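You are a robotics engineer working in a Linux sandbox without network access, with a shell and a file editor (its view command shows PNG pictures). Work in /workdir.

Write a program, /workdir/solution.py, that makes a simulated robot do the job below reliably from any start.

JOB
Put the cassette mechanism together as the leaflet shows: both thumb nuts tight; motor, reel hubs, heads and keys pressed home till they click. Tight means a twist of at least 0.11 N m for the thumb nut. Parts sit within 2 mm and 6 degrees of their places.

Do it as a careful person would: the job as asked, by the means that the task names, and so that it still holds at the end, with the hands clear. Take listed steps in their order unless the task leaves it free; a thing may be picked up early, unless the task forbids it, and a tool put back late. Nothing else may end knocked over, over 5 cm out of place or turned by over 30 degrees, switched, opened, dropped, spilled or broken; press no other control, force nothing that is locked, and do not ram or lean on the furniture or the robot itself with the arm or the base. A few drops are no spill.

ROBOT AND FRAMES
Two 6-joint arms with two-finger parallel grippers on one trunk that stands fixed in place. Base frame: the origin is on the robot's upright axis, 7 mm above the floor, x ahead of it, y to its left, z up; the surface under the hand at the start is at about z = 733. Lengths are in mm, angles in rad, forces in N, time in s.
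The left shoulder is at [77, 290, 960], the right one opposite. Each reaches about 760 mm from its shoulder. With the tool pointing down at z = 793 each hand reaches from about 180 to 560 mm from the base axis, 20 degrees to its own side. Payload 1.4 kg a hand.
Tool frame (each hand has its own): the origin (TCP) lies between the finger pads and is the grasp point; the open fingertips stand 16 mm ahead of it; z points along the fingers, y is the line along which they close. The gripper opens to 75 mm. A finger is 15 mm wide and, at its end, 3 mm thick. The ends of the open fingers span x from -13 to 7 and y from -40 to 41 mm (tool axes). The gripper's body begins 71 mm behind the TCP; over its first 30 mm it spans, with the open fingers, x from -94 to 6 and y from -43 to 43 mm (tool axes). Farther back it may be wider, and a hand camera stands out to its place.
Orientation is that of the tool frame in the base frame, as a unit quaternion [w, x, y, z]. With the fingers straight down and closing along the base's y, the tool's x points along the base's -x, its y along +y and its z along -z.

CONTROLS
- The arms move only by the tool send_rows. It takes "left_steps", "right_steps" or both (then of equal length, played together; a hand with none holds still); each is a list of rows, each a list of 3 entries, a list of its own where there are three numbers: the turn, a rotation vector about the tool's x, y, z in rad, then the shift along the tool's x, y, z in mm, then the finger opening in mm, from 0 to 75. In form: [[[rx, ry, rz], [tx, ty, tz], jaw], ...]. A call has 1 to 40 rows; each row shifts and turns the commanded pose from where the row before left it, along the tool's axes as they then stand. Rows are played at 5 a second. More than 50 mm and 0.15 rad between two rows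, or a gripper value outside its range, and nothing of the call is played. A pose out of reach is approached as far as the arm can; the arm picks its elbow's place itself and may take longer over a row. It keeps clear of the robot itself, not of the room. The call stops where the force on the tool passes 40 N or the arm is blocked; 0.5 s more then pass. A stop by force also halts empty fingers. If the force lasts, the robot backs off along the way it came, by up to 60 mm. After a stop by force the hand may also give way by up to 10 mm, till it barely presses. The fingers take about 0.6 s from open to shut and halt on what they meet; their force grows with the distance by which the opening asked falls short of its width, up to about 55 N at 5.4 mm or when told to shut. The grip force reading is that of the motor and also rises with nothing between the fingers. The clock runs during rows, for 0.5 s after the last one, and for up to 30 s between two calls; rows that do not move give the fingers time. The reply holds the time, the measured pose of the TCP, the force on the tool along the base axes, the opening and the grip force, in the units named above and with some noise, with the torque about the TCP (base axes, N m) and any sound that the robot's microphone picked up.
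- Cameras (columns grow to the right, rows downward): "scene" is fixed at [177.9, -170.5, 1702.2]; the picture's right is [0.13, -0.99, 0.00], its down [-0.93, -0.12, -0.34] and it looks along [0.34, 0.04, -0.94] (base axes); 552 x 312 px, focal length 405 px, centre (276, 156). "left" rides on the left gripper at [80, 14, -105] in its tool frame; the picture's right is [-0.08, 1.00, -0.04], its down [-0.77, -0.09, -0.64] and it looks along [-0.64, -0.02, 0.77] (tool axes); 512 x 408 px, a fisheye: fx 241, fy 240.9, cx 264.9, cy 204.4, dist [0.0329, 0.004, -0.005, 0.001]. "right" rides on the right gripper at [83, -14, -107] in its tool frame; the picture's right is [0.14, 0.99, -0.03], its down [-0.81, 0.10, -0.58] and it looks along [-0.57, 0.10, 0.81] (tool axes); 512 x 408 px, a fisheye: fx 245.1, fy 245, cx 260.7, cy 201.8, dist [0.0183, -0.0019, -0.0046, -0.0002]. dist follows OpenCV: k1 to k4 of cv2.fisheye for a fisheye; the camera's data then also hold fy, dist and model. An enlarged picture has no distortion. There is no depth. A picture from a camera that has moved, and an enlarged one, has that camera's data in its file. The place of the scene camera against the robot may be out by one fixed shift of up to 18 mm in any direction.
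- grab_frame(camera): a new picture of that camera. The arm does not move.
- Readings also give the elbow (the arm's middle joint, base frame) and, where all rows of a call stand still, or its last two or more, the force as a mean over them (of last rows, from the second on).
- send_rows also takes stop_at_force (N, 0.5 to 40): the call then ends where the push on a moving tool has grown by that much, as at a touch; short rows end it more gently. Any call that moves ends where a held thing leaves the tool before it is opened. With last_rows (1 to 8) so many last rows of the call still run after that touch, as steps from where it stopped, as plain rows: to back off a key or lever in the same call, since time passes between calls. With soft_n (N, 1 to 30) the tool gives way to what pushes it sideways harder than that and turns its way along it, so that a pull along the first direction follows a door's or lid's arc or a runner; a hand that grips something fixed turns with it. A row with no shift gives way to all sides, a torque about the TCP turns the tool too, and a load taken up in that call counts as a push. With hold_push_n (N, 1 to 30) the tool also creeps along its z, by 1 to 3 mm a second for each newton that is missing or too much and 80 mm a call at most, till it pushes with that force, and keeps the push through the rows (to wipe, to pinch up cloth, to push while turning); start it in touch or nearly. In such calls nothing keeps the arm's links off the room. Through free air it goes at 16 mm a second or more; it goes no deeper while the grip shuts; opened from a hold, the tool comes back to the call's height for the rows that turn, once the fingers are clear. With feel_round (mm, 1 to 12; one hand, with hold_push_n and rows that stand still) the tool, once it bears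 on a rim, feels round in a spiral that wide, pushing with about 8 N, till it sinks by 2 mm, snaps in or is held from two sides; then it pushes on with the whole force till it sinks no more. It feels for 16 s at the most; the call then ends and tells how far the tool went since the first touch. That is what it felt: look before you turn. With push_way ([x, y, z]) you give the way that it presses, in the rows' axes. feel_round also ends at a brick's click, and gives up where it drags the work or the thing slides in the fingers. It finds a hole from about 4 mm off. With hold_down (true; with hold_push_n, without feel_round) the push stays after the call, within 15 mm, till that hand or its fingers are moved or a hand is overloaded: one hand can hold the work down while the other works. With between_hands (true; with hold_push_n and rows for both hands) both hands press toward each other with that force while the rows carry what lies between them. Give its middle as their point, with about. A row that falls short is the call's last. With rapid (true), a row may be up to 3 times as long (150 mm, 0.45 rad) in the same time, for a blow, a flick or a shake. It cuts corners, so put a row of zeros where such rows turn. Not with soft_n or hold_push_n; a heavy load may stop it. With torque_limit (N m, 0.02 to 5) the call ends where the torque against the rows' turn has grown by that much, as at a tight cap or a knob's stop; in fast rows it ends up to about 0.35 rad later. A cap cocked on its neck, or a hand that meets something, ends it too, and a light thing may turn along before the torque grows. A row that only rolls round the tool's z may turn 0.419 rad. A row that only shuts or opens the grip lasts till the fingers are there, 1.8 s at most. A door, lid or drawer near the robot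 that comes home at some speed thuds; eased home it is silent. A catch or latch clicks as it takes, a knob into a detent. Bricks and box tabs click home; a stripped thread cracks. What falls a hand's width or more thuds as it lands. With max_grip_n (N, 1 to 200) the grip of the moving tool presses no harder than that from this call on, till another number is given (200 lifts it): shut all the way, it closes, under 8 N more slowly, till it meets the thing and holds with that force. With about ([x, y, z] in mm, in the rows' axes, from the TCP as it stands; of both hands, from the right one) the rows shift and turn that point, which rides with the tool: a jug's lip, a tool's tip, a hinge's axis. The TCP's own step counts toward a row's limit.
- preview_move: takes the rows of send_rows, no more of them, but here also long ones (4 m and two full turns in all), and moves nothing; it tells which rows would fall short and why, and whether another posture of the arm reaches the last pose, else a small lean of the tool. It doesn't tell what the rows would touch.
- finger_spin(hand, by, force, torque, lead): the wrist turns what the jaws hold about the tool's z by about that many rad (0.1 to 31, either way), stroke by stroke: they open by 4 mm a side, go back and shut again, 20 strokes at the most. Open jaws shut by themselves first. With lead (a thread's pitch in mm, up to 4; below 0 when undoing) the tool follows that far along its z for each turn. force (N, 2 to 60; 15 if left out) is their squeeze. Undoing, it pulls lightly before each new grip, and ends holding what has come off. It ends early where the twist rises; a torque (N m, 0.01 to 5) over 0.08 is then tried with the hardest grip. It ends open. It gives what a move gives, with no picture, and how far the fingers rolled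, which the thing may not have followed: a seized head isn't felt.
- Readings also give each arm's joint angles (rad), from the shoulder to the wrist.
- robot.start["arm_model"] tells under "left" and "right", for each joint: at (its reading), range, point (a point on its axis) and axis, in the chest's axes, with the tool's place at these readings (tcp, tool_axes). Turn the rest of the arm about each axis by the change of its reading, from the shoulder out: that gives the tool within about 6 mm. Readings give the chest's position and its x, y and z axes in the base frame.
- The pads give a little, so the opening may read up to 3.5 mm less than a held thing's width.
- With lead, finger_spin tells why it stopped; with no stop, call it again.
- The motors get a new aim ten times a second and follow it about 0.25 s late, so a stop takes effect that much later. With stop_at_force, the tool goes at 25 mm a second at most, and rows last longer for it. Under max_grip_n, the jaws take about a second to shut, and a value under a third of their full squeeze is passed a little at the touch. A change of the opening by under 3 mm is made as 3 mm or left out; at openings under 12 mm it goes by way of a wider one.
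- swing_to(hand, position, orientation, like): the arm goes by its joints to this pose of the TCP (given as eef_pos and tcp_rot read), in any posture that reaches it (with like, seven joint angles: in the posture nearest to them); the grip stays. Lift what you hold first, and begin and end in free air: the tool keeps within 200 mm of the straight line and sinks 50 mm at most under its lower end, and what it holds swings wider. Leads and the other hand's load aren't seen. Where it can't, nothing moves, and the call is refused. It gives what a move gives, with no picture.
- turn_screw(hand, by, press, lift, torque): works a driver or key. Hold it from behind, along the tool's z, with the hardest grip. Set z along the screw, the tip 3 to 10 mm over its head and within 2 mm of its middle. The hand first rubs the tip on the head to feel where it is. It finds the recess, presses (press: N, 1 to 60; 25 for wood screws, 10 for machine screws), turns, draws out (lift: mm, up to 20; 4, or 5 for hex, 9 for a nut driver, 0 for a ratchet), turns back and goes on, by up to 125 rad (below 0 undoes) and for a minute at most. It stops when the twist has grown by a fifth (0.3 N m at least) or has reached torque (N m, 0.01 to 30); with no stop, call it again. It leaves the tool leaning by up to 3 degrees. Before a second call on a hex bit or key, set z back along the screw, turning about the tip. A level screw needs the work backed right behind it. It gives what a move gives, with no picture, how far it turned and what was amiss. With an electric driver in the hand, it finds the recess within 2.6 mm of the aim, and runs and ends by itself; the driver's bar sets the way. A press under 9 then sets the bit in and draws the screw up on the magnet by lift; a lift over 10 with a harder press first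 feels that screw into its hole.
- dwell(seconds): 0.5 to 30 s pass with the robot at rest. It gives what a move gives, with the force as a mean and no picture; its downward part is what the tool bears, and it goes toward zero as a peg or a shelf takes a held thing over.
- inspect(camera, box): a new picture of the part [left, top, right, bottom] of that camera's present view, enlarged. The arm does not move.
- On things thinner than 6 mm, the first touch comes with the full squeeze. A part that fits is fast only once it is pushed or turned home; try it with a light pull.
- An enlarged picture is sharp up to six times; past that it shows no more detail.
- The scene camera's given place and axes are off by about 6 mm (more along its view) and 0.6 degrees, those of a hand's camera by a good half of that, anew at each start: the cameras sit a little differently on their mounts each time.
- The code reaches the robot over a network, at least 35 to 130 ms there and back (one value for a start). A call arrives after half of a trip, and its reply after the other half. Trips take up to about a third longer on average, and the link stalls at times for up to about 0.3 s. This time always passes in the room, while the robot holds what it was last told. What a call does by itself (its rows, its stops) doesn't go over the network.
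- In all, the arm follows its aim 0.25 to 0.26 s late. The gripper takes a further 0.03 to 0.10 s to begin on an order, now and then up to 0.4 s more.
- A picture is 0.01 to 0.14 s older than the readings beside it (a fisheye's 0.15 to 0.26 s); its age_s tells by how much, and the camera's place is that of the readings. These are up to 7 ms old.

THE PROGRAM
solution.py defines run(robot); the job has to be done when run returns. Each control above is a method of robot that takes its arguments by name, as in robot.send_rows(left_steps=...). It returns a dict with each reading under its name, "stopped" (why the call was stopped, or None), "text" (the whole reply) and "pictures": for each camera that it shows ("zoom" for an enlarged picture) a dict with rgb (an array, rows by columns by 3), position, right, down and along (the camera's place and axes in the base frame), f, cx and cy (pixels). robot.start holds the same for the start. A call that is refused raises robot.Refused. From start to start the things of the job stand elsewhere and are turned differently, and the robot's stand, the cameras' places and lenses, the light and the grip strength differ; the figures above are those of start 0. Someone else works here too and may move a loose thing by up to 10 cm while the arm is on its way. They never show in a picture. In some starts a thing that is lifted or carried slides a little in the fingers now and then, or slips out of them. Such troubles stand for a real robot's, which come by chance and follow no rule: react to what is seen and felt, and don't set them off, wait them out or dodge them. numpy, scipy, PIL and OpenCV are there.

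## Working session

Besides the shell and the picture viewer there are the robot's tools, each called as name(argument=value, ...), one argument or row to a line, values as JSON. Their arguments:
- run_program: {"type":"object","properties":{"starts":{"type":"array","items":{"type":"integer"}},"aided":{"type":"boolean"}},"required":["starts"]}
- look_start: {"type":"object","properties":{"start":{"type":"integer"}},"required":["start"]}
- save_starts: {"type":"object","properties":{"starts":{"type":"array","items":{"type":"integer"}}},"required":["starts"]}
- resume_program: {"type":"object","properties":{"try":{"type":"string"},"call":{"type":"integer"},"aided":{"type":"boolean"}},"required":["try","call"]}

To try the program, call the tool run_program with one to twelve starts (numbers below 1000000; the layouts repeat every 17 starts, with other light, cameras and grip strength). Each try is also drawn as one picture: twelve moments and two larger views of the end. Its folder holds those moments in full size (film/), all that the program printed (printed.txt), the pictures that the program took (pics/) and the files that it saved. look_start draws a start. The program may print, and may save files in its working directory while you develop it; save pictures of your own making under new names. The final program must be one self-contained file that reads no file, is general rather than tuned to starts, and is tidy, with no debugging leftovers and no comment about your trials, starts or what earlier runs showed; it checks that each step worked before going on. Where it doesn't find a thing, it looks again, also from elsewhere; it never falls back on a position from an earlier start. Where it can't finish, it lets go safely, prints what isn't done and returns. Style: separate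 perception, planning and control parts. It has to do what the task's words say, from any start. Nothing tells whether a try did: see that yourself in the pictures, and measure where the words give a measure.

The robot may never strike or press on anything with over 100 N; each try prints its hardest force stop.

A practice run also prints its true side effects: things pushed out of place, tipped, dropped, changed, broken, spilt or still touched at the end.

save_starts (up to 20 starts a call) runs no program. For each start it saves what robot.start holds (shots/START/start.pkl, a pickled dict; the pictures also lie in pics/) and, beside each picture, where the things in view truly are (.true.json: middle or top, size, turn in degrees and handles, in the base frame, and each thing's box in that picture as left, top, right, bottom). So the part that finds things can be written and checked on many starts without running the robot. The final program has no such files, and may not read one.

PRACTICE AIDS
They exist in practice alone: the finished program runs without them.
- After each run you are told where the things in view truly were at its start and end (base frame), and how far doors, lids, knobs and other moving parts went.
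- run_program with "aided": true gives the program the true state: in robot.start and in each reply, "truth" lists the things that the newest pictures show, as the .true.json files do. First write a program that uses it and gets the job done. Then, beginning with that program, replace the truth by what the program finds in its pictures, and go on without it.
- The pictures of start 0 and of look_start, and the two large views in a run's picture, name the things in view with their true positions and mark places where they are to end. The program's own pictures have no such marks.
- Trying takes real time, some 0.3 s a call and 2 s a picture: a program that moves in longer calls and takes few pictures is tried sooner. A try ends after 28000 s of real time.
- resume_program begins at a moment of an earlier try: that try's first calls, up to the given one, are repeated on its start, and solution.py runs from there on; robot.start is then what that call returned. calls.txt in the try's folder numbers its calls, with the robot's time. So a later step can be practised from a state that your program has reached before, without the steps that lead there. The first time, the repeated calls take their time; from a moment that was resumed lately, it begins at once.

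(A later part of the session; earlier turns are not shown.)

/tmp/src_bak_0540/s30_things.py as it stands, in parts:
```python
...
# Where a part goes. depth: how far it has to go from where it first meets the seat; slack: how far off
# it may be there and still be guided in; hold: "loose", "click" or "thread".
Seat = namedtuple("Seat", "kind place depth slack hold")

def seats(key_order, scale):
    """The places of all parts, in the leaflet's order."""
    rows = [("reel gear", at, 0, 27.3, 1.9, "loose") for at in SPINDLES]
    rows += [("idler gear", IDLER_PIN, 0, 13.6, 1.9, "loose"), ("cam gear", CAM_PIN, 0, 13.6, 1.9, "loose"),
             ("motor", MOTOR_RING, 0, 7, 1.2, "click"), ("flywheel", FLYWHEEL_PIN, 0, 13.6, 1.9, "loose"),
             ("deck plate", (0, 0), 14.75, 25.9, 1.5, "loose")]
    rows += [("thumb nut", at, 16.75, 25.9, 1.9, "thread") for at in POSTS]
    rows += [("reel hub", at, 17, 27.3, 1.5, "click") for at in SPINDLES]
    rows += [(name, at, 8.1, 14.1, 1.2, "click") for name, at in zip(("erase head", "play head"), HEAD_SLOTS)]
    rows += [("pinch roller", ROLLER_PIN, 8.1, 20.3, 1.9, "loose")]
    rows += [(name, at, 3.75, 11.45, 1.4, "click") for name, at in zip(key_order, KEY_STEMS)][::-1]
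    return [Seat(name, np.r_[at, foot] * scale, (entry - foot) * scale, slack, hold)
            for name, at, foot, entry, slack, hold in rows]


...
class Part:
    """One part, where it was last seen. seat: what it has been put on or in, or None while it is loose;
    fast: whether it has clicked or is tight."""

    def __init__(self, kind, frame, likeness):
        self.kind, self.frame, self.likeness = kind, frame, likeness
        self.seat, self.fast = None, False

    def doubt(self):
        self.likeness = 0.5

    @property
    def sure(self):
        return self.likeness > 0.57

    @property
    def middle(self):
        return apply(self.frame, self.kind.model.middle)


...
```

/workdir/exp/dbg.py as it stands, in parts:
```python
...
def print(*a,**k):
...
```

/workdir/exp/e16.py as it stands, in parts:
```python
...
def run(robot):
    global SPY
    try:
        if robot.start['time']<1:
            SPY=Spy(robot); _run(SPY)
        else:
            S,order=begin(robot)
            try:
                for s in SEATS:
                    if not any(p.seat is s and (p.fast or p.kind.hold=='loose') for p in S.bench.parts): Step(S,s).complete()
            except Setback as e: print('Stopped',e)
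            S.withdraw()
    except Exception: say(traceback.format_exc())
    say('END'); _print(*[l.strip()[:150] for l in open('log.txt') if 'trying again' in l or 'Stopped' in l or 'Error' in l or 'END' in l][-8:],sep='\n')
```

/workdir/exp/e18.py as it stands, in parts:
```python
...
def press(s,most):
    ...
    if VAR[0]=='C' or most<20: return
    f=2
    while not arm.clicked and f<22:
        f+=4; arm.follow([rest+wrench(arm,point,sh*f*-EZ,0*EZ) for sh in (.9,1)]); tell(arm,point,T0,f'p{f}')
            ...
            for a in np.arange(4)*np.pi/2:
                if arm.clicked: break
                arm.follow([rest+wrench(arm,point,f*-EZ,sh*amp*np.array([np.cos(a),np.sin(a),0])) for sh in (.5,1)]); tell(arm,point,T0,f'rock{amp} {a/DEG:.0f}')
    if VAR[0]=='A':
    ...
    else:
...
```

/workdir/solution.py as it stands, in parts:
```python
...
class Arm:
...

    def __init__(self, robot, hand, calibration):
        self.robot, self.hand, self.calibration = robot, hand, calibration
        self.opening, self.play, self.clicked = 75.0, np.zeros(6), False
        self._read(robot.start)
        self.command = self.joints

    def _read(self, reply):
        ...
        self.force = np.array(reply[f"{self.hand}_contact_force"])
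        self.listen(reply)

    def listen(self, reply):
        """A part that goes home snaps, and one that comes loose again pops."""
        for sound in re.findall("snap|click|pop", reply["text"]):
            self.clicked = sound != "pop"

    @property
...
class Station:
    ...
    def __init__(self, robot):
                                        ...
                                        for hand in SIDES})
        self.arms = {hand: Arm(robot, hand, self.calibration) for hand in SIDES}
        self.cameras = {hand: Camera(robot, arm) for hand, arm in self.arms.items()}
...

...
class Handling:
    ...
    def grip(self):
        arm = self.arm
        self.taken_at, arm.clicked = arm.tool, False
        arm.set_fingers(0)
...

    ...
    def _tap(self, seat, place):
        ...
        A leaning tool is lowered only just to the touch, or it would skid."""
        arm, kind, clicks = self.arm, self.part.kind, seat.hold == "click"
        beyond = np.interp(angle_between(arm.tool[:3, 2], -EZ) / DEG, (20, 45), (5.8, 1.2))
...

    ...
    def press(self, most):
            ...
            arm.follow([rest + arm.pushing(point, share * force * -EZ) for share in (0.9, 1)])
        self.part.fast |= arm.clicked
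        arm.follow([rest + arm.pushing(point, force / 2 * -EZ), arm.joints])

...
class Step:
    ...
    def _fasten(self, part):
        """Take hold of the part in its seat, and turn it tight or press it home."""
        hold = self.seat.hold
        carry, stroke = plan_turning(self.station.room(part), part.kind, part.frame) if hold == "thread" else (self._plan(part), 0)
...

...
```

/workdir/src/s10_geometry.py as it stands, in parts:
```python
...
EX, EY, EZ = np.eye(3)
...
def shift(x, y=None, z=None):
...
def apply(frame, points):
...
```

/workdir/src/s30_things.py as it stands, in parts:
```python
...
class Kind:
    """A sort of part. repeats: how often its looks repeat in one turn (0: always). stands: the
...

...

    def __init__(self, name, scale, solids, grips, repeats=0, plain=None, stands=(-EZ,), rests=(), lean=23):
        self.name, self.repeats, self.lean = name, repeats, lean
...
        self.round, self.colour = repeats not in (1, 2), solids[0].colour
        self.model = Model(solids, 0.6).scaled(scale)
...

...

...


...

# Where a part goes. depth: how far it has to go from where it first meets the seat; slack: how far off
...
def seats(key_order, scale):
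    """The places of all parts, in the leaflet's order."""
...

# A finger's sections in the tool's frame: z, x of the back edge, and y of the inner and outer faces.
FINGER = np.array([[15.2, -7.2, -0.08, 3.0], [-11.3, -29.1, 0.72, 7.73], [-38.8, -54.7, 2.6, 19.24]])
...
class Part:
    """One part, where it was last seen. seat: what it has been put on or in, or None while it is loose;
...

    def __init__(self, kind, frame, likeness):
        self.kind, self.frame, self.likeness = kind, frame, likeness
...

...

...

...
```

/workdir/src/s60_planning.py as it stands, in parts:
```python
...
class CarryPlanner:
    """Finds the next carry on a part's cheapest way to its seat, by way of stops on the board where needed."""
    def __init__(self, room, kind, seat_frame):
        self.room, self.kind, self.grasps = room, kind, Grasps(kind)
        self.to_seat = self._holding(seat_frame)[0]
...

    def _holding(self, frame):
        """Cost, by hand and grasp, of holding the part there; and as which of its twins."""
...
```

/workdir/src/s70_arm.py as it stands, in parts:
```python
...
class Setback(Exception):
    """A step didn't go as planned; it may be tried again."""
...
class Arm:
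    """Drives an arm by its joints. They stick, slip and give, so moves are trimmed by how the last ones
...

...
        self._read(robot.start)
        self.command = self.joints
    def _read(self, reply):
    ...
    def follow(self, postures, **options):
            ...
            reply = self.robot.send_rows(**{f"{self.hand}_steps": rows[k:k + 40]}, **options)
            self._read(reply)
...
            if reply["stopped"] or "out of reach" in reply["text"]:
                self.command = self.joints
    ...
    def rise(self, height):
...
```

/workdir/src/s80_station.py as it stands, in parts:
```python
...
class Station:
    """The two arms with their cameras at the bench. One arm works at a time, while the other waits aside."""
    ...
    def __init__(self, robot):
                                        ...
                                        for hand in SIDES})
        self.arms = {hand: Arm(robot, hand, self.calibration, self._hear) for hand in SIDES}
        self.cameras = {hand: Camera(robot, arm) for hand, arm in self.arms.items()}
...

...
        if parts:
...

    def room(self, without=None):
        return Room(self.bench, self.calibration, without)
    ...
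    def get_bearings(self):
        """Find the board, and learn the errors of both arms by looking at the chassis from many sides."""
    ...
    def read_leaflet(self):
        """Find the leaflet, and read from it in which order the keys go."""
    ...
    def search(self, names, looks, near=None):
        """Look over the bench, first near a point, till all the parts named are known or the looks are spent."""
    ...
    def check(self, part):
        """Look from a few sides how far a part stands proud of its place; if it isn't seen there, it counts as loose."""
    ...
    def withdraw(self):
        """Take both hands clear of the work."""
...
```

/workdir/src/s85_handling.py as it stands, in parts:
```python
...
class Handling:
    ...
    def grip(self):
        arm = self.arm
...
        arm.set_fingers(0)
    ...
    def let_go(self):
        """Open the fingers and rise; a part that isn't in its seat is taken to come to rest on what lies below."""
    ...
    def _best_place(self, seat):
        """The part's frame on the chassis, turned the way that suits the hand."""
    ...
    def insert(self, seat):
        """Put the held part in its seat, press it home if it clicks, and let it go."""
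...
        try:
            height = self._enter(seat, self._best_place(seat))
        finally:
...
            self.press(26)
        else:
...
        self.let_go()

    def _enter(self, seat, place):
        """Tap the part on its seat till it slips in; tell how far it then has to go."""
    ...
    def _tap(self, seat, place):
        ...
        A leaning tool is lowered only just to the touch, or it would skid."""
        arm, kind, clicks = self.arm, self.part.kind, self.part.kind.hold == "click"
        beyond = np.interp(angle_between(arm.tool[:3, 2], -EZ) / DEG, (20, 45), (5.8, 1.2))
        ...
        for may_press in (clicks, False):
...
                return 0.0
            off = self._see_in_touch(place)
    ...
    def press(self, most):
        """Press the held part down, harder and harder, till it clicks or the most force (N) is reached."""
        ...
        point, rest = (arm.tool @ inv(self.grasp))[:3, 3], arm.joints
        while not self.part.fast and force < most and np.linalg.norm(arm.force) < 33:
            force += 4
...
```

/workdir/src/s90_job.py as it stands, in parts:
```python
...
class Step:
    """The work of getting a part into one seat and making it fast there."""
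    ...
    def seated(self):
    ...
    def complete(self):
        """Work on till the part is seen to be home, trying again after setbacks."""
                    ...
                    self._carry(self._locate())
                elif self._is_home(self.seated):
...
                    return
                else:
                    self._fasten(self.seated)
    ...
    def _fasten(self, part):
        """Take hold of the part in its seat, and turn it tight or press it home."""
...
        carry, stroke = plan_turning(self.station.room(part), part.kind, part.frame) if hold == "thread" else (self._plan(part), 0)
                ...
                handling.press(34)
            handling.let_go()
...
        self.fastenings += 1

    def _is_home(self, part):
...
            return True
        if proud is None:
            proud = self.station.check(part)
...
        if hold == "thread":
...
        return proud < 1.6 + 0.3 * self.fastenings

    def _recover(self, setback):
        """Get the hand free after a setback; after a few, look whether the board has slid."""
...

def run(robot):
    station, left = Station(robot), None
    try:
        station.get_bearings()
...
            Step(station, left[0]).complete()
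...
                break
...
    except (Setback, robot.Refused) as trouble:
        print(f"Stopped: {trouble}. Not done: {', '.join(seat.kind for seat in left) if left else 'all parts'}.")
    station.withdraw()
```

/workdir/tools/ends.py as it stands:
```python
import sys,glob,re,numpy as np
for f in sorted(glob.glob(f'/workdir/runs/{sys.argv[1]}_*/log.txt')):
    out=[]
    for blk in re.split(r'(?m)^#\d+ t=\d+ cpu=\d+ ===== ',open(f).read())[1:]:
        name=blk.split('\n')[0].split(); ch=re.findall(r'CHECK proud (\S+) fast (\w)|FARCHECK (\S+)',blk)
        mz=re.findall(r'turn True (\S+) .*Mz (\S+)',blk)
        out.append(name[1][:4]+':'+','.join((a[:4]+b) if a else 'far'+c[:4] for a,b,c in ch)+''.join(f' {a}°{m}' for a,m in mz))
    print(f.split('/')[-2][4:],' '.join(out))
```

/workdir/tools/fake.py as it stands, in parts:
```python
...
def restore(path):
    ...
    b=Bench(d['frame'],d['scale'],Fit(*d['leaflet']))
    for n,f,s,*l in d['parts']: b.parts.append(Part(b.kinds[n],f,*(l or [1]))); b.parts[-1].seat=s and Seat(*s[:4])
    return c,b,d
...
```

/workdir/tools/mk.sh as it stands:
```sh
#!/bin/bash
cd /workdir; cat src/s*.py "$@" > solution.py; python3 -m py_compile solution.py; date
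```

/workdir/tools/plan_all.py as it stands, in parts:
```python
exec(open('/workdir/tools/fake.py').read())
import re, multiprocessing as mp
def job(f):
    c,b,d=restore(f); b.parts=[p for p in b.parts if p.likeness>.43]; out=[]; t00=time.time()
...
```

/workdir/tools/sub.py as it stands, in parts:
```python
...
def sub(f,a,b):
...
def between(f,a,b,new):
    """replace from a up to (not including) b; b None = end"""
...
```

```bash
cd /workdir && python3 - <<'E'
import sys,re; sys.path.insert(0,'tools')
from sub import *
sub(70,'''    def __init__(self, robot, hand, calibration):
        self.robot, self.hand, self.calibration = robot, hand, calibration
        self.opening, self.play, self.clicked = 75.0, np.zeros(6), False
''','''    def __init__(self, robot, hand, calibration, hear):
        self.robot, self.hand, self.calibration, self.hear = robot, hand, calibration, hear
        self.opening, self.play = 75.0, np.zeros(6)
''')
sub(70,'''        self.listen(reply)

    def listen(self, reply):
        """A part that goes home snaps, and one that comes loose again pops."""
        for sound in re.findall("snap|click|pop", reply["text"]):
            self.clicked = sound != "pop"
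''','')
sub(70,'''            self._read(reply)
            if reply["stopped"]''','''            self._read(reply)
            for sound in re.findall("snap|click|pop", "".join(re.findall("heard:.*", reply["text"]))):
                self.hear(sound, apply(self.tool, (0, 0, 12)))
            if reply["stopped"]''')
sub(80,'Arm(robot, hand, self.calibration)','Arm(robot, hand, self.calibration, self._hear)')
sub(80,'''    def room(self, without=None):''','''    def _hear(self, sound, fingertips):
        """A part snaps as it goes home, and pops if it comes loose again: the nearest one that could."""
        loose = sound == "pop"
        parts = [part for part in (self.bench.parts if self.bench else [])
                 if part.kind.hold == "click" and part.fast == loose and np.linalg.norm(part.middle - fingertips) < 45]
        if parts:
            part = min(parts, key=lambda part: np.linalg.norm((part.middle - fingertips)[:2]))
            part.fast, part.home = not loose, False

    def room(self, without=None):''')
sub(30,'''    fast: whether it has clicked or is tight."""''','''    fast: whether it has clicked or is tight; home: whether it has been checked and needs no more work."""''')
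sub(30,'self.seat, self.fast = None, False','self.seat, self.fast, self.home = None, False, False')
sub(30,'''    def __init__(self, name, scale, solids, grips, repeats=0, plain=None, stands=(-EZ,), rests=(), lean=23):
        self.name, self.repeats, self.lean = name, repeats, lean
''','''    HOLDS = {"motor": "click", "hub": "click", "head": "click", "key": "click", "nut": "thread"}

    def __init__(self, name, scale, solids, grips, repeats=0, plain=None, stands=(-EZ,), rests=(), lean=23):
        self.name, self.repeats, self.lean = name, repeats, lean
        self.hold = self.HOLDS.get(name.split()[-1], "loose")
''')
s=open('src/s30_things.py').read()
a=s.index('# Where a part goes.'); b=s.index("# A finger's sections")
blk=s[a:b]
blk=re.sub(r', "(loose|click|thread)"\)',')',blk).replace('; hold: "loose", "click" or "thread".','.').replace(' slack hold"',' slack"').replace('slack, hold','slack')
open('src/s30_things.py','w').write(s[:a]+blk+s[b:])
print(blk)
sub(85,'self.taken_at, arm.clicked = arm.tool, False','self.taken_at = arm.tool')
sub(85,'''        height = self._enter(seat, self._best_place(seat))
        self.part.seat = seat
        if seat.hold == "click":
            self.press(26)
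        else:
            self.arm.rise(-2 * self.arm.TRAIL - height - 2 * (seat.hold == "loose"))
''','''        part, height = self.part, None
        try:
            height = self._enter(seat, self._best_place(seat))
        finally:
            part.seat = seat if part.fast or height is not None else None
        if part.kind.hold == "click":
            self.press(26)
        else:
            self.arm.rise(-2 * self.arm.TRAIL - height - 2 * (part.kind.hold == "loose"))
''')
sub(85,'self.arm, self.part.kind, seat.hold == "click"','self.arm, self.part.kind, self.part.kind.hold == "click"')
sub(85,'            if arm.clicked:\n','            if self.part.fast:\n')
sub(85,'while not arm.clicked and','while not self.part.fast and')
sub(85,'        self.part.fast |= arm.clicked\n','')
sub(90,'hold = self.seat.hold','hold = part.kind.hold')
between(90,'    def _is_home(self, part):','    def _recover(self','''    def _is_home(self, part):
        """Whether the part has clicked, or else is seen to be all the way down and is tight where it should."""
        hold, handling, self.handling = part.kind.hold, self.handling, None
        proud = handling and handling.check()
        if hold == "click" and part.fast:
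            return True
        if proud is None:
            proud = self.station.check(part)
        if hold == "click":  # its click may have gone unheard
            return self.fastenings > 4 and proud < 1.2
        if hold == "thread":
            return part.fast and proud < 2.5 + self.fastenings
        return proud < 1.6 + 0.3 * self.fastenings

''')
sub(90,'''                elif self._is_home(self.seated):
                    return
''','''                elif self._is_home(self.seated):
                    self.seated.home = True
                    return
''')
sub(90,'''            handling.let_go()
        self.fastenings += 1''','''            handling.let_go()
            if hold == "click" and not part.fast:
                self.bench.mishaps.append((carry.hand, handling.goal, 2))
        self.fastenings += 1''')
s=open('src/s90_job.py').read()
s=s[:s.index('def run(robot):')]+'''def run(robot):
    station, left = Station(robot), None
    try:
        station.get_bearings()
        left = places = seats(station.read_leaflet(), station.bench.scale)
        station.search([seat.kind for seat in places], 16)
        for count in itertools.count():
            Step(station, left[0]).complete()
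            print(f"{left[0].kind}: fitted")
            left = [seat for seat in places if not any(part.home and part.seat is seat for part in station.bench.parts)]
            if not left:
                break
            if count > 2 * len(places):
                raise Setback("parts keep coming loose")
    except (Setback, robot.Refused) as trouble:
        print(f"Stopped: {trouble}. Not done: {', '.join(seat.kind for seat in left) if left else 'all parts'}.")
    station.withdraw()
'''
open('src/s90_job.py','w').write(s)
sub(60,'''        self.to_seat = self._holding(seat_frame)[0]
''','''        self.to_seat = self._holding(seat_frame)[0]
        if kind.hold == "click":  # fingertips that come to bear on the chassis take the push off the part
            self.to_seat += np.isinf(self._holding(shift(0, 0, -3.5) @ seat_frame)[0])
''')
sub('exp/e16.py',"(p.fast or s.hold=='loose')","(p.fast or p.kind.hold=='loose')")
sub('tools/fake.py','Seat(*s)','Seat(*s[:4])')
E
grep -n "\.hold" src/*.py tools/*.py | grep -v "kind.hold"; cat tools/sub.py; sed -n 85,112p src/s90*.py
```

```text
# Where a part goes. depth: how far it has to go from where it first meets the seat; slack: how far off
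# it may be there and still be guided in.
Seat = namedtuple("Seat", "kind place depth slack")


def seats(key_order, scale):
    """The places of all parts, in the leaflet's order."""
    rows = [("reel gear", at, 0, 27.3, 1.9) for at in SPINDLES]
    rows += [("idler gear", IDLER_PIN, 0, 13.6, 1.9), ("cam gear", CAM_PIN, 0, 13.6, 1.9),
             ("motor", MOTOR_RING, 0, 7, 1.2), ("flywheel", FLYWHEEL_PIN, 0, 13.6, 1.9),
             ("deck plate", (0, 0), 14.75, 25.9, 1.5)]
    rows += [("thumb nut", at, 16.75, 25.9, 1.9) for at in POSTS]
    rows += [("reel hub", at, 17, 27.3, 1.5) for at in SPINDLES]
    rows += [(name, at, 8.1, 14.1, 1.2) for name, at in zip(("erase head", "play head"), HEAD_SLOTS)]
    rows += [("pinch roller", ROLLER_PIN, 8.1, 20.3, 1.9)]
    rows += [(name, at, 3.75, 11.45, 1.4) for name, at in zip(key_order, KEY_STEMS)][::-1]
    return [Seat(name, np.r_[at, foot] * scale, (entry - foot) * scale, slack)
            for name, at, foot, entry, slack in rows]



src/s30_things.py:151:        self.hold = self.HOLDS.get(name.split()[-1], "loose")
import glob
def sub(f,a,b):
    f=glob.glob(f'/workdir/src/s{f}*')[0] if isinstance(f,int) else f
    s=open(f).read(); assert s.count(a)==1,(f,a,s.count(a)); open(f,'w').write(s.replace(a,b))
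def between(f,a,b,new):
    """replace from a up to (not including) b; b None = end"""
    f=glob.glob(f'/workdir/src/s{f}*')[0] if isinstance(f,int) else f
    s=open(f).read(); assert s.count(a)==1,(f,a,s.count(a)); i=s.index(a); j=s.index(b,i+1) if b else len(s); open(f,'w').write(s[:i]+new+s[j:])
            handling.wiggle(6, 0.2)
            if hold == "click":
                handling.press(34)
            handling.let_go()
            if hold == "click" and not part.fast:
                self.bench.mishaps.append((carry.hand, handling.goal, 2))
        self.fastenings += 1

    def _is_home(self, part):
        """Whether the part has clicked, or else is seen to be all the way down and is tight where it should."""
        hold, handling, self.handling = part.kind.hold, self.handling, None
        proud = handling and handling.check()
        if hold == "click" and part.fast:
            return True
        if proud is None:
            proud = self.station.check(part)
        if hold == "click":  # its click may have gone unheard
            return self.fastenings > 4 and proud < 1.2
        if hold == "thread":
            return part.fast and proud < 2.5 + self.fastenings
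        return proud < 1.6 + 0.3 * self.fastenings

    def _recover(self, setback):
        """Get the hand free after a setback; after a few, look whether the board has slid."""
        handling, self.handling = self.handling, None
        if handling:
            self.mishaps += 1
            self.bench.mishaps.append((handling.arm.hand, handling.goal, 8 if isinstance(setback, Halted) else 2))
```

```bash
cd /workdir && python3 - <<'E'
import sys,re; sys.path.insert(0,'tools')
from sub import *
sub(10,'import re\n','')
sub(70,'''            for sound in re.findall("snap|click|pop", "".join(re.findall("heard:.*", reply["text"]))):
                self.hear(sound, apply(self.tool, (0, 0, 12)))
''','''            for sound in ("snap", "click", "pop"):
                if sound in reply["text"]:
                    self.hear(sound, apply(self.tool, (0, 0, 12)))
''')
sub(90,'return self.fastenings > 4 and proud < 1.2','return self.fastenings > 3 and proud < 0.25 * self.fastenings')
E
tools/mk.sh exp/dbg.py exp/e16.py && python3 -c "
import py_compile; py_compile.compile('solution.py',doraise=True)" && timeout 500 python3 tools/plan_all.py 11 2>&1 | tail -25
```

```text
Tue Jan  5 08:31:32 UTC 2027
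11 029_start45 eraseh:r2@-16 r5@-37 s3(18s) | playh:r3@-15 r3@-37 s3(20s) [40s]
```

run_program(
  starts=[68,71,64,65,66,67],
  aided=true,
)

```text
start 68: the program ran to its end; ended at 1918 s after 998 calls; force stops 0; side effects: none; picture: runs/036_start68/film.png
truly, at the start (base frame, mm): flywheel middle [533.0, 22.0, 748.0], turned -99.0 degrees; idler gear middle [393.0, -320.0, 748.0], turned -163.0 degrees; cam gear middle [615.0, 214.0, 748.0], turned -29.0 degrees; reel gear middle [399.0, 223.0, 748.0], turned -168.0 degrees; reel gear middle [608.0, 130.0, 748.0], turned -8.0 degrees; deck plate middle [415.0, 109.0, 755.0], turned 91.0 degrees; pinch roller middle [493.0, -437.0, 747.0], turned -122.0 degrees; drive motor middle [344.0, 61.0, 750.0], turned -54.0 degrees; thumb nut middle [428.0, -25.0, 747.0], turned 99.0 degrees; reel hub middle [659.0, -117.0, 739.0], turned -130.0 degrees; thumb nut middle [398.0, -389.0, 747.0], turned 2.0 degrees; reel hub middle [473.0, -471.0, 740.0], turned -107.0 degrees; play head middle [624.0, -77.0, 747.0], turned -178.0 degrees; erase head middle [588.0, -223.0, 746.0], turned -142.0 degrees; record key cap middle [387.0, -249.0, 748.0], turned 7.0 degrees; wind key cap middle [502.0, -300.0, 748.0], turned -79.0 degrees
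truly, at the end (base frame, mm): flywheel middle [528.0, -165.0, 755.0], turned -98.0 degrees; idler gear middle [547.0, -135.0, 755.0], turned -164.0 degrees; cam gear middle [529.0, -51.0, 755.0], turned -40.0 degrees; reel gear middle [555.0, -109.0, 755.0], turned 168.0 degrees; reel gear middle [554.0, -70.0, 755.0], turned -23.0 degrees; deck plate middle [551.0, -86.0, 767.0], turned -89.0 degrees; pinch roller middle [507.0, -119.0, 761.0], turned 13.0 degrees; drive motor middle [576.0, -175.0, 762.0], turned -123.0 degrees; thumb nut middle [571.0, -136.0, 769.0], turned 49.0 degrees; reel hub middle [555.0, -109.0, 771.0], turned -90.0 degrees; thumb nut middle [561.0, -37.0, 769.0], turned -53.0 degrees; reel hub middle [554.0, -70.0, 771.0], turned -89.0 degrees; play head middle [506.0, -91.0, 759.0], turned -90.0 degrees; erase head middle [505.0, -63.0, 760.0], turned -91.0 degrees; record key cap middle [473.0, -49.0, 758.0], turned 92.0 degrees; wind key cap middle [474.0, -75.0, 758.0], turned -88.0 degrees
reel hub: the reel hub isn't where it was; trying again
play head: the fingers didn't get round the play head; trying again
play head: the play head isn't where it was; trying again
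#998 t=1918 cpu=346 END

start 71: the program ran to its end; ended at 2281 s after 1069 calls; force stops 0; side effects: none; picture: runs/036_start71/film.png
truly, at the start (base frame, mm): flywheel middle [426.0, 77.0, 745.0], turned -76.0 degrees; idler gear middle [326.0, 203.0, 741.0], turned 140.0 degrees; cam gear middle [438.0, 200.0, 737.0], turned -157.0 degrees; reel gear middle [408.0, 22.0, 745.0], turned -90.0 degrees; reel gear middle [528.0, 110.0, 745.0], turned -93.0 degrees; deck plate middle [311.0, 86.0, 753.0], turned 73.0 degrees; pinch roller middle [178.0, -142.0, 737.0], turned -94.0 degrees; drive motor middle [267.0, -122.0, 753.0], turned -158.0 degrees; thumb nut middle [356.0, -36.0, 745.0], turned -104.0 degrees; reel hub middle [234.0, -499.0, 738.0], turned 31.0 degrees; thumb nut middle [281.0, -513.0, 736.0], turned 161.0 degrees; play head middle [214.0, -190.0, 745.0], turned 167.0 degrees; erase head middle [197.0, -488.0, 735.0], turned -35.0 degrees; record key cap middle [207.0, -408.0, 746.0], turned 115.0 degrees; wind key cap middle [401.0, -306.0, 746.0], turned -49.0 degrees; play key cap middle [403.0, -374.0, 746.0], turned -145.0 degrees
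truly, at the end (base frame, mm): flywheel middle [347.0, -212.0, 754.0], turned -32.0 degrees; idler gear middle [373.0, -188.0, 753.0], turned -64.0 degrees; cam gear middle [377.0, -103.0, 753.0], turned -164.0 degrees; reel gear middle [387.0, -166.0, 753.0], turned -129.0 degrees; reel gear middle [397.0, -127.0, 753.0], turned -103.0 degrees; deck plate middle [388.0, -142.0, 764.0], turned -103.0 degrees; pinch roller middle [338.0, -163.0, 759.0], turned 100.0 degrees; drive motor middle [390.0, -234.0, 760.0], turned 100.0 degrees; thumb nut middle [396.0, -195.0, 767.0], turned -143.0 degrees; reel hub middle [396.0, -127.0, 769.0], turned 18.0 degrees; thumb nut middle [411.0, -98.0, 767.0], turned -70.0 degrees; reel hub middle [387.0, -166.0, 769.0], turned -29.0 degrees; play head middle [345.0, -136.0, 757.0], turned -103.0 degrees; erase head middle [351.0, -109.0, 758.0], turned -105.0 degrees; record key cap middle [324.0, -87.0, 756.0], turned -103.0 degrees; wind key cap middle [318.0, -112.0, 756.0], turned -104.0 degrees
thumb nut: the thumb nut isn't where it was; trying again
pinch roller: the right arm was stopped: out of reach; trying again
pinch roller: the right arm was stopped: out of reach; trying again
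pinch roller: the left arm was stopped: out of reach; trying again
pinch roller: the left arm was stopped: out of reach; trying again
pinch roller: the right arm was stopped: out of reach; trying again
pinch roller: the pinch roller isn't where it was; trying again
#1069 t=2281 cpu=461 END

start 64: the program ran to its end; ended at 1756 s after 920 calls; force stops 0; side effects: none; picture: runs/036_start64/film.png
truly, at the start (base frame, mm): flywheel middle [529.0, 85.0, 748.0], turned -7.0 degrees; idler gear middle [345.0, -406.0, 748.0], turned 94.0 degrees; cam gear middle [504.0, 223.0, 748.0], turned 68.0 degrees; reel gear middle [387.0, 239.0, 748.0], turned -17.0 degrees; reel gear middle [541.0, -79.0, 748.0], turned -174.0 degrees; deck plate middle [351.0, 140.0, 755.0], turned 81.0 degrees; pinch roller middle [201.0, -356.0, 738.0], turned -60.0 degrees; drive motor middle [448.0, -246.0, 755.0], turned 70.0 degrees; thumb nut middle [430.0, -310.0, 747.0], turned 14.0 degrees; reel hub middle [399.0, -356.0, 748.0], turned -19.0 degrees; thumb nut middle [401.0, -461.0, 739.0], turned -180.0 degrees; reel hub middle [498.0, 134.0, 748.0], turned 99.0 degrees; play head middle [296.0, -357.0, 747.0], turned -2.0 degrees; erase head middle [517.0, -406.0, 738.0], turned 40.0 degrees; record key cap middle [263.0, 1.0, 744.0], turned -10.0 degrees; play key cap middle [447.0, -461.0, 739.0], turned -5.0 degrees
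truly, at the end (base frame, mm): flywheel middle [415.0, -150.0, 755.0], turned -31.0 degrees; idler gear middle [439.0, -123.0, 755.0], turned 90.0 degrees; cam gear middle [436.0, -37.0, 755.0], turned 40.0 degrees; reel gear middle [458.0, -60.0, 755.0], turned 104.0 degrees; reel gear middle [452.0, -99.0, 755.0], turned 156.0 degrees; deck plate middle [451.0, -76.0, 767.0], turned -98.0 degrees; pinch roller middle [403.0, -101.0, 762.0], turned 67.0 degrees; drive motor middle [461.0, -168.0, 763.0], turned 105.0 degrees; thumb nut middle [470.0, -29.0, 769.0], turned 35.0 degrees; reel hub middle [458.0, -60.0, 771.0], turned -36.0 degrees; thumb nut middle [463.0, -128.0, 769.0], turned -121.0 degrees; reel hub middle [452.0, -99.0, 771.0], turned -140.0 degrees; play head middle [407.0, -72.0, 759.0], turned -101.0 degrees; erase head middle [411.0, -45.0, 760.0], turned -102.0 degrees; record key cap middle [381.0, -25.0, 758.0], turned 82.0 degrees; play key cap middle [378.0, -51.0, 758.0], turned -99.0 degrees
#920 t=1756 cpu=201 END

start 65: the program ran to its end; ended at 1655 s after 861 calls; force stops 0; side effects: none; picture: runs/036_start65/film.png
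truly, at the start (base frame, mm): flywheel middle [537.0, 138.0, 752.0], turned -104.0 degrees; idler gear middle [442.0, -373.0, 752.0], turned 12.0 degrees; cam gear middle [323.0, 227.0, 752.0], turned 89.0 degrees; reel gear middle [529.0, 13.0, 752.0], turned 173.0 degrees; reel gear middle [577.0, 214.0, 752.0], turned 164.0 degrees; deck plate middle [366.0, 194.0, 760.0], turned 74.0 degrees; pinch roller middle [236.0, -225.0, 751.0], turned -22.0 degrees; drive motor middle [275.0, -62.0, 760.0], turned 104.0 degrees; thumb nut middle [466.0, 211.0, 751.0], turned 68.0 degrees; reel hub middle [496.0, -110.0, 753.0], turned -108.0 degrees; thumb nut middle [205.0, -227.0, 751.0], turned -132.0 degrees; reel hub middle [292.0, -287.0, 753.0], turned -50.0 degrees; play head middle [306.0, -254.0, 751.0], turned -26.0 degrees; erase head middle [270.0, 3.0, 750.0], turned -179.0 degrees; record key cap middle [328.0, -161.0, 752.0], turned 170.0 degrees; wind key cap middle [307.0, -365.0, 752.0], turned -173.0 degrees
truly, at the end (base frame, mm): flywheel middle [397.0, -117.0, 760.0], turned -114.0 degrees; idler gear middle [424.0, -91.0, 760.0], turned 76.0 degrees; cam gear middle [428.0, -1.0, 760.0], turned 155.0 degrees; reel gear middle [449.0, -27.0, 760.0], turned 156.0 degrees; reel gear middle [440.0, -68.0, 760.0], turned 131.0 degrees; deck plate middle [441.0, -43.0, 772.0], turned -103.0 degrees; pinch roller middle [388.0, -64.0, 766.0], turned -108.0 degrees; drive motor middle [443.0, -140.0, 768.0], turned -60.0 degrees; thumb nut middle [465.0, 4.0, 775.0], turned 152.0 degrees; reel hub middle [440.0, -68.0, 777.0], turned -104.0 degrees; thumb nut middle [449.0, -99.0, 775.0], turned 170.0 degrees; reel hub middle [449.0, -27.0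, 777.0], turned -105.0 degrees; play head middle [395.0, -36.0, 765.0], turned -105.0 degrees; erase head middle [402.0, -7.0, 764.0], turned -104.0 degrees; record key cap middle [373.0, 16.0, 763.0], turned -103.0 degrees; wind key cap middle [366.0, -11.0, 763.0], turned -103.0 degrees
#861 t=1655 cpu=166 END

start 66: the program ran to its end; ended at 2082 s after 1043 calls; force stops 0; side effects: none; picture: runs/036_start66/film.png
truly, at the start (base frame, mm): flywheel middle [525.0, 346.0, 757.0], turned -142.0 degrees; idler gear middle [522.0, 76.0, 760.0], turned -154.0 degrees; cam gear middle [490.0, 251.0, 760.0], turned 177.0 degrees; reel gear middle [434.0, 300.0, 760.0], turned 103.0 degrees; reel gear middle [373.0, 340.0, 760.0], turned 59.0 degrees; deck plate middle [303.0, 220.0, 768.0], turned 106.0 degrees; pinch roller middle [517.0, -345.0, 750.0], turned 17.0 degrees; drive motor middle [527.0, 200.0, 768.0], turned 69.0 degrees; thumb nut middle [397.0, -327.0, 759.0], turned -70.0 degrees; reel hub middle [375.0, -260.0, 761.0], turned 121.0 degrees; thumb nut middle [339.0, -74.0, 759.0], turned 165.0 degrees; play head middle [570.0, 5.0, 751.0], turned 159.0 degrees; erase head middle [555.0, -327.0, 758.0], turned -76.0 degrees; record key cap middle [544.0, -151.0, 760.0], turned 120.0 degrees; wind key cap middle [330.0, -21.0, 760.0], turned 64.0 degrees; play key cap middle [297.0, 79.0, 760.0], turned -79.0 degrees
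truly, at the end (base frame, mm): flywheel middle [443.0, -51.0, 768.0], turned 166.0 degrees; idler gear middle [458.0, -18.0, 768.0], turned 148.0 degrees; cam gear middle [431.0, 65.0, 768.0], turned -144.0 degrees; reel gear middle [464.0, 9.0, 768.0], turned 104.0 degrees; reel gear middle [459.0, 49.0, 768.0], turned 44.0 degrees; deck plate middle [457.0, 31.0, 780.0], turned -82.0 degrees; pinch roller middle [416.0, -6.0, 774.0], turned 68.0 degrees; drive motor middle [492.0, -56.0, 775.0], turned 32.0 degrees; thumb nut middle [483.0, -16.0, 782.0], turned 92.0 degrees; reel hub middle [459.0, 49.0, 784.0], turned -65.0 degrees; thumb nut middle [462.0, 83.0, 782.0], turned -140.0 degrees; reel hub middle [464.0, 9.0, 784.0], turned 129.0 degrees; play head middle [412.0, 22.0, 773.0], turned -83.0 degrees; erase head middle [408.0, 50.0, 772.0], turned -83.0 degrees; record key cap middle [374.0, 61.0, 771.0], turned -83.0 degrees; wind key cap middle [377.0, 35.0, 771.0], turned -82.0 degrees
reel gear: the reel gear isn't where it was; trying again
reel hub: the fingers didn't get round the reel hub; trying again
play head: the play head isn't where it was; trying again
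#1043 t=2082 cpu=256 END

start 67: the program ran to its end; ended at 1395 s after 660 calls; force stops 0; side effects: the hand isn't clear of cd hub0; picture: runs/036_start67/film.png
truly, at the start (base frame, mm): flywheel middle [442.0, -128.0, 746.0], turned -107.0 degrees; idler gear middle [564.0, 146.0, 746.0], turned 164.0 degrees; cam gear middle [394.0, 74.0, 746.0], turned 105.0 degrees; reel gear middle [324.0, 31.0, 746.0], turned -131.0 degrees; reel gear middle [422.0, 365.0, 746.0], turned 60.0 degrees; deck plate middle [310.0, 129.0, 754.0], turned 128.0 degrees; drive motor middle [438.0, -20.0, 754.0], turned -104.0 degrees; thumb nut middle [649.0, -303.0, 745.0], turned -98.0 degrees; reel hub middle [678.0, -5.0, 747.0], turned -179.0 degrees; thumb nut middle [644.0, -372.0, 736.0], turned -19.0 degrees; reel hub middle [557.0, -261.0, 747.0], turned 135.0 degrees; play head middle [333.0, 181.0, 745.0], turned 98.0 degrees; erase head middle [638.0, -145.0, 744.0], turned 170.0 degrees; record key cap middle [726.0, -203.0, 746.0], turned 178.0 degrees; play key cap middle [747.0, -79.0, 746.0], turned 26.0 degrees; wind key cap middle [496.0, -157.0, 746.0], turned 108.0 degrees
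truly, at the end (base frame, mm): flywheel middle [578.0, -27.0, 754.0], turned -158.0 degrees; idler gear middle [575.0, 10.0, 754.0], turned 138.0 degrees; cam gear middle [507.0, 69.0, 754.0], turned 151.0 degrees; reel gear middle [540.0, 69.0, 754.0], turned -135.0 degrees; reel gear middle [566.0, 37.0, 754.0], turned -177.0 degrees; deck plate middle [547.0, 53.0, 766.0], turned -51.0 degrees; drive motor middle [624.0, -5.0, 762.0], turned -142.0 degrees; thumb nut middle [525.0, 101.0, 769.0], turned 116.0 degrees; reel hub middle [679.0, -6.0, 747.0], turned -179.0 degrees; thumb nut middle [596.0, 25.0, 769.0], turned -153.0 degrees; reel hub middle [557.0, -261.0, 747.0], turned 135.0 degrees; play head middle [333.0, 181.0, 745.0], turned 98.0 degrees; erase head middle [638.0, -146.0, 744.0], turned 169.0 degrees; record key cap middle [726.0, -203.0, 746.0], turned 178.0 degrees; play key cap middle [748.0, -79.0, 746.0], turned 26.0 degrees; wind key cap middle [496.0, -158.0, 746.0], turned 108.0 degrees
if s.carries>11: raise RuntimeError('too many carries')
RuntimeError: too many carries
#660 t=1394 cpu=102 END
```

```bash
cd /workdir; python3 tools/ends.py 036; grep -h "heard:" runs/036*/log.txt | sed 's/.*heard//' | sort | uniq -c; awk '/===== 9/,0' runs/036_start67/log.txt | cut -c1-200 | head -50
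```

```text
start64 reel:0.36F reel:0.31F idle:0.05F cam:-0.0F moto:1.14T flyw:4.55F,0.96F deck:0.49F thum:2.2F,0.77T 156°-0.02 10°-0.06 thum:3.16F,-0.6T 26°-0.06 2°0.03 reel:-0.8T reel:2.3T eras:0.51T play:1.41F,0.65T pinc:0.18F stop:0.18T wind:-0.0T play:-0.6T reco:-3.6T
start65 reel:1.85F,-0.0F reel:0.6F idle:0.78F cam:-0.5F moto:1.34T flyw:2.85F,0.6F deck:-0.3F thum:3.57F,0.08T 142°-0.1 8°-0.05 thum:3.09F,0.34T 139°-0.03 4°-0.06 reel:0.04T reel:-0.1T eras:0.03T play:0.89T pinc:0.57F stop:0.33T play:-0.0T wind:-0.3T reco:-0.3T
start66 reel:0.17F reel:0.22F idle:0.36F cam:0.29F moto:0.99T flyw:2.31F,1.17F deck:0.89F thum:6.66F,-0.8T 75°-0.06 4°0.01 thum:3.94F,-2.3T 83°-0.08 3°0.17 reel:NoneT reel:-0.5T eras:0.33T play:2.29T pinc:-0.2F stop:-0.4T play:0.81T wind:-0.7T reco:-1.5T
start67 reel:1.01F reel:1.05F idle:0.05F cam:0.18F moto:1.08T flyw:5.37F,0.39F deck:-0.6F thum:4.57F,0.71T 50°-0.03 6°-0.03 thum:4.38F,-0.7T 81°0.0 19°-0.03 reel:
start68 reel:0.17F reel:0.23F idle:0.21F cam:0.06F moto:1.32T flyw:4.75F,0.38F deck:0.25F thum:2.85F,-0.5T 29°-0.06 3°-0.01 thum:3.4F,-0.9T 38°-0.01 4°-0.05 reel:0.75T reel:-1.0T eras:0.7T play:0.26T pinc:0.85F stop:0.09T play:-0.3T wind:0.43T reco:0.02T
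start71 reel:-0.4F reel:0.73F idle:1.45F cam:-0.6F moto:0.56T flyw:4.76F,2.91F,1.57F deck:-0.4F thum:4.95F,-0.8T 65°0.01 20°-0.05 thum:4.71F,-1.2T 73°-0.08 5°-0.04 reel:0.03T reel:-0.8T eras:0.74T play:0.56T pinc:-0.7F stop:-0.1T play:-0.2T wind:-0.0T reco:-1.0T
     46 : snap']
#617 t=1252 cpu=98 ===== 9 reel hub
#617 t=1252 cpu=98 PLAN reel hub [678.55  -8.66 738.4 ] ('left', np.float64(10.1), np.float64(20.1), 'cost', np.float64(7.0), 'tilt', 53, None)
#620 t=1259 cpu=98    lying 0.72 [-2.9  8.2 -1.3] [-0.  0.  0.]
#620 t=1259 cpu=98 PLAN reel hub [685.83  -4.8  738.32] ('right', np.float64(10.1), np.float64(20.1), 'cost', np.float64(6.4), 'tilt', 53, None)
#624 t=1272 cpu=99    lying 0.74 [ 3.2  5.9 -3.9] [ 0.  1. -0.]
#624 t=1272 cpu=99 PLAN reel hub [678.06  -4.51 738.2 ] ('left', np.float64(10.1), np.float64(20.1), 'cost', np.float64(6.2), 'tilt', 53, None)
#628 t=1286 cpu=99    lying 0.71 [-5.8  5.6  1.5] [-0.  1.  0.]
#628 t=1286 cpu=99 PLAN reel hub [685.3   -5.43 738.08] ('right', np.float64(10.1), np.float64(20.1), 'cost', np.float64(6.4), 'tilt', 53, None)
#632 t=1300 cpu=100    lying 0.73 [ 3.7  4.4 -3.7] [ 0.  1. -0.]
#632 t=1300 cpu=100 PLAN reel hub [678.57  -6.24 737.95] ('left', np.float64(10.1), np.float64(20.1), 'cost', np.float64(6.6), 'tilt', 53, None)
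#636 t=1313 cpu=100    lying 0.71 [-7.7  7.9 -0.7] [-0.  0.  1.]
#636 t=1313 cpu=100 PLAN reel hub [687.5   -5.43 737.92] ('right', np.float64(10.1), np.float64(20.1), 'cost', np.float64(6.7), 'tilt', 53, None)
#640 t=1327 cpu=100    lying 0.75 [ 3.9  8.5 -4.4] [ 0.  1. -0.]
#640 t=1327 cpu=101 PLAN reel hub [677.29  -3.97 737.77] ('left', np.float64(10.1), np.float64(20.1), 'cost', np.float64(6.1), 'tilt', 53, None)
#644 t=1340 cpu=101    lying 0.72 [-7.   5.6  1.9] [-0.  0.  0.]
#644 t=1340 cpu=101 PLAN reel hub [685.1   -5.86 737.69] ('right', np.float64(10.1), np.float64(20.1), 'cost', np.float64(6.4), 'tilt', 53, None)
#648 t=1354 cpu=101    lying 0.71 [ 2.6  4.7 -3.3] [ 0.  0. -0.]
#648 t=1354 cpu=101 PLAN reel hub [678.79  -5.73 737.62] ('left', np.float64(10.1), np.float64(20.1), 'cost', np.float64(6.4), 'tilt', 53, None)
#652 t=1368 cpu=102    lying 0.71 [-6.1  6.1 -0.2] [-0.  0.  0.]
#652 t=1368 cpu=102 PLAN reel hub [685.8   -5.39 737.56] ('right', np.float64(10.1), np.float64(20.1), 'cost', np.float64(6.5), 'tilt', 53, None)
#656 t=1381 cpu=102    lying 0.73 [ 3.2  5.3 -4.1] [ 0.  1. -0.]
#656 t=1381 cpu=102 PLAN reel hub [678.39  -5.58 737.44] ('left', np.float64(10.1), np.float64(20.1), 'cost', np.float64(6.4), 'tilt', 53, None)
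#660 t=1394 cpu=102    lying 0.71 [-6.1  6.5 -0.4] [-0.  0.  0.]
#660 t=1394 cpu=102 Traceback (most recent call last):
  File "solution.py", line 2765, in run
    SPY=Spy(robot); _run(SPY)
                    ~~~~^^^^^
  File "solution.py", line 2568, in run
    Step(station, left[0]).complete()
    ~~~~~~~~~~~~~~~~~~~~~~~~~~~~~~~^^
  File "solution.py", line 2629, in <lambda>
    old=getattr(cls,name); setattr(cls,name,lambda *a,**k: f(old,*a,**k))
                                                           ~^^^^^^^^^^^^
  File "solution.py", line 2728, in _
    say('=====',k,s.seat.kind); old(s); save(s.station,ORDER,f'seat{k}')
                                ~~~^^^
  File "solution.py", line 2461, in complete
    self._carry(self._locate())
    ~~~~~~~~~~~^^^^^^^^^^^^^^^^
  File "solution.py", line 2629, in <lambda>
    old=getattr(cls,name); setattr(cls,name,lambda *a,**k: f(old,*a,**k))
                                                           ~^^^^^^^^^^^^
  File "solution.py", line 2758, in _
    if s.carries>11: raise RuntimeError('too many carries')
                     ^^^^^^^^^^^^^^^^^^^^^^^^^^^^^^^^^^^^^^
RuntimeError: too many carries

#660 t=1394 cpu=102 END
```

```bash
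cd /workdir && awk '/===== 13/,/===== 14/' runs/036_start71/log.txt | grep -v desc | cut -c1-330 | head -60
```

```text
#856 t=1683 cpu=205 ===== 13 pinch roller
#856 t=1683 cpu=232 PLAN pinch roller [ 182.84 -143.59  737.54] ('right', np.float64(13.0), np.float64(23.0), 'cost', np.float64(118.6), 'tilt', -15, (array([ 343., -425.,  759.]), 15))
#856 t=1683 cpu=234 FETCH ('right', np.float32(15.7), np.float64(2.7), array([-41.,  -2.,  35.]))
   #857 REPLY None ["right hand out of reach, approached as far as the arm can: row 20 (row 20: the arm would meet the robot's body; short by 4.0 mm and 0.105 rad)"]
pinch roller: the right arm was stopped: out of reach; trying again
#860 t=1722 cpu=237   spot [ 178. -143.  738.] pinch roller 0.91 up [-1.   -0.03 -0.01] (array([ 0.1 , -0.68,  0.63]), 90)
#860 t=1722 cpu=258 PLAN pinch roller [ 183.2  -143.11  737.68] ('right', np.float64(13.0), np.float64(23.0), 'cost', np.float64(118.7), 'tilt', -15, (array([ 343., -425.,  759.]), 15))
#860 t=1722 cpu=261 FETCH ('right', np.float32(16.2), np.float64(2.7), array([37.,  2., 31.]))
   #861 REPLY None ["right hand out of reach, approached as far as the arm can: row 8 (row 8: the arm would meet the robot's body; short by 10.0 mm and 0.122 rad)"]
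pinch roller: the right arm was stopped: out of reach; trying again
#864 t=1756 cpu=263   spot [ 178. -143.  738.] pinch roller 0.96 up [-1.   -0.05 -0.01] (array([-0.21, -0.49,  0.56]), 90)
#864 t=1756 cpu=286 PLAN pinch roller [ 182.9 -142.9  737.6] ('right', np.float64(13.0), np.float64(23.0), 'cost', np.float64(119.0), 'tilt', -22, (array([ 345., -423.,  761.]), 23))
#864 t=1756 cpu=289 FETCH ('left', np.float32(12.7), np.float64(2.9), array([-4., -5., 33.]))
   #866 REPLY None ["left hand out of reach, approached as far as the arm can: row 22 (row 22: the arm would meet the robot's body; short by 11.0 mm and 0.017 rad)"]
pinch roller: the left arm was stopped: out of reach; trying again
#871 t=1802 cpu=292   spot [ 178. -142.  738.] pinch roller 0.82 up [-1.    0.02 -0.01] (array([-0.6 ,  0.04,  0.53]), 90)
#871 t=1802 cpu=318 PLAN pinch roller [ 182.51 -142.34  737.57] ('right', np.float64(13.0), np.float64(23.0), 'cost', np.float64(118.1), 'tilt', -22, (array([ 344., -424.,  759.]), 23))
#871 t=1802 cpu=321 FETCH ('left', np.float32(13.4), np.float64(3.6), array([38.,  3., 36.]))
   #872 REPLY None ["left hand out of reach, approached as far as the arm can: row 5 (row 5: the arm would meet the robot's body; short by 19.0 mm and 0.122 rad)"]
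pinch roller: the left arm was stopped: out of reach; trying again
#875 t=1838 cpu=325   spot [ 177. -142.  738.] pinch roller 0.81 up [-1.   -0.05  0.  ] (array([-1.03,  0.29,  0.5 ]), 90)
#875 t=1838 cpu=348 PLAN pinch roller [ 171.86 -141.34  737.49] ('right', np.float64(13.0), np.float64(23.0), 'cost', np.float64(118.1), 'tilt', -23, (array([ 344., -424.,  759.]), 22))
#875 t=1838 cpu=351 FETCH ('right', np.float32(12.4), np.float64(5.3), array([100.,  27., -22.]))
   #877 REPLY None ["right hand out of reach, approached as far as the arm can: row 16 (row 16: the arm would meet the robot's body; short by 5.0 mm and 0.017 rad)"]
pinch roller: the right arm was stopped: out of reach; trying again
#880 t=1882 cpu=353   spot [ 177. -142.  737.] pinch roller 0.95 up [-1.   -0.01  0.01] (array([-0.4 , -0.62,  0.6 ]), 90)
#880 t=1882 cpu=375 PLAN pinch roller [ 172.5  -142.23  737.54] ('right', np.float64(13.0), np.float64(23.0), 'cost', np.float64(118.6), 'tilt', -14, (array([ 345., -423.,  759.]), 15))
#880 t=1882 cpu=378 FETCH ('right', np.float32(12.3), np.float64(4.5), array([-0., -3., 33.]))
#883 t=1914 cpu=378    lying 0.98 [ 1.7 -0.4  0.4] [ 0.  1. -0.]
#885 t=1917 cpu=378    lying 0.97 [ 0.2 -0.3 -0.2] [-0. -0.  0.]
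#886 t=1918 cpu=378    fingers 0 -> 10.9 [ 0.3 -0.2 -0.1]
#886 t=1918 cpu=378    nearness 0 grip 57.6
#888 t=1920 cpu=378    held 0.99 [ 0.1 -0.1 -0.5] [-0. -0.  0.]
#891 t=1929 cpu=378    sink [ 0.2  0.3 -4.5] F [-1.8  0.6  4.9]
#893 t=1932 cpu=378    fingers 17.4 -> 17.8 [-0.2 -0.4  0.1]
#896 t=1937 cpu=380   spot [ 343. -423.  746.] pinch roller 0.76 up [-1.   -0.03  0.  ] (array([-0.73, -1.66,  1.02]), 90)
#896 t=1937 cpu=400 PLAN pinch roller [ 346.15 -421.42  746.  ] ('right', np.float64(13.0), np.float64(23.0), 'cost', np.float64(7.7), 'tilt', 52, None)
#899 t=1968 cpu=400    lying 0.92 [-1.4  0.9  0.4] [0. 0. 0.]
#901 t=1972 cpu=400    lying 0.3 [ 41.4  -2.8 -58.3] [-10.   2.  -8.]
pinch roller: the pinch roller isn't where it was; trying again
#906 t=1980 cpu=402   spot [ 345. -425.  747.] pinch roller 0.85 up [-1.   -0.05 -0.01] (array([ 0.47, -1.3 ,  0.99]), 90)
#906 t=1980 cpu=430 PLAN pinch roller [ 341.59 -429.53  746.02] ('right', np.float64(13.0), np.float64(23.0), 'cost', np.float64(1.9), 'tilt', -16, (array([ 337., -428.,  757.]), 45))
#909 t=2014 cpu=430    lying 0.83 [ 0.4  0.9 -0.9] [ 0. -0. -0.]
#911 t=2018 cpu=430    lying 0.73 [ 0.4  0.2 -0.1] [ 0.  0. -0.]
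#912 t=2019 cpu=430    fingers 0 -> 12.0 [-0.2  0.1 -0.3]
#912 t=2019 cpu=430    nearness 0 grip 58.4
#917 t=2029 cpu=430    sink [ 1.1  0.5 -4.9] F [-3.   0.7  8. ]
#919 t=2031 cpu=430    fingers 18.5 -> 19.0 [-0.5  0.1  0.5]
#922 t=2035 cpu=431   spot [ 342. -424.  745.] pinch roller 0.9 up [ 0.01 -0.    1.  ] (array([1.07, 0.36, 0.67]), 0)
#922 t=2035 cpu=431 PLAN pinch roller [ 341.1  -425.65  739.55] ('right', np.float64(13.0), np.float64(23.0), 'cost', np.float64(1.6), 'tilt', 0, None)
#925 t=2042 cpu=431    lying 0.93 [ 0.4 -2.1 -1.5] [ 0. -0. -0.]
#927 t=2045 cpu=431    lying 0.91 [ 0.1 -0.2  0.3] [-0. -0. -0.]
#928 t=2047 cpu=431    fingers 0 -> 11.7 [ 0.3 -0.2  0.1]
#928 t=2047 cpu=431    nearness 0 grip 58.4
#934 t=2054 cpu=432    seat 0.79 ch [-0.8 -0.5  0.5] OFF [-1.47 -2.59 17.63] [0.2 0.5 0.3]
#938 t=2064 cpu=432    sink [-0.8  0.3 -3.2] F [0.9 0.1 1.9]
#939 t=2067 cpu=432    wiggle 5 [-0.4 -2.6 -8.4] F [ 0.7  0.9 -0.9]
#940 t=2067 cpu=432    held 0.81 [ 0.6 -0.1 -0.8] [ 0.  0. -0.]
#941 t=2067 cpu=433    seat 0.77 ch [-1.  -1.3  0.2] OFF [0.48 0.33 1.11] [-0.6  0.6 -0.3]
#944 t=2072 cpu=433    fingers 18.2 -> 18.7 [ 0.4 -0.6  0. ]
```

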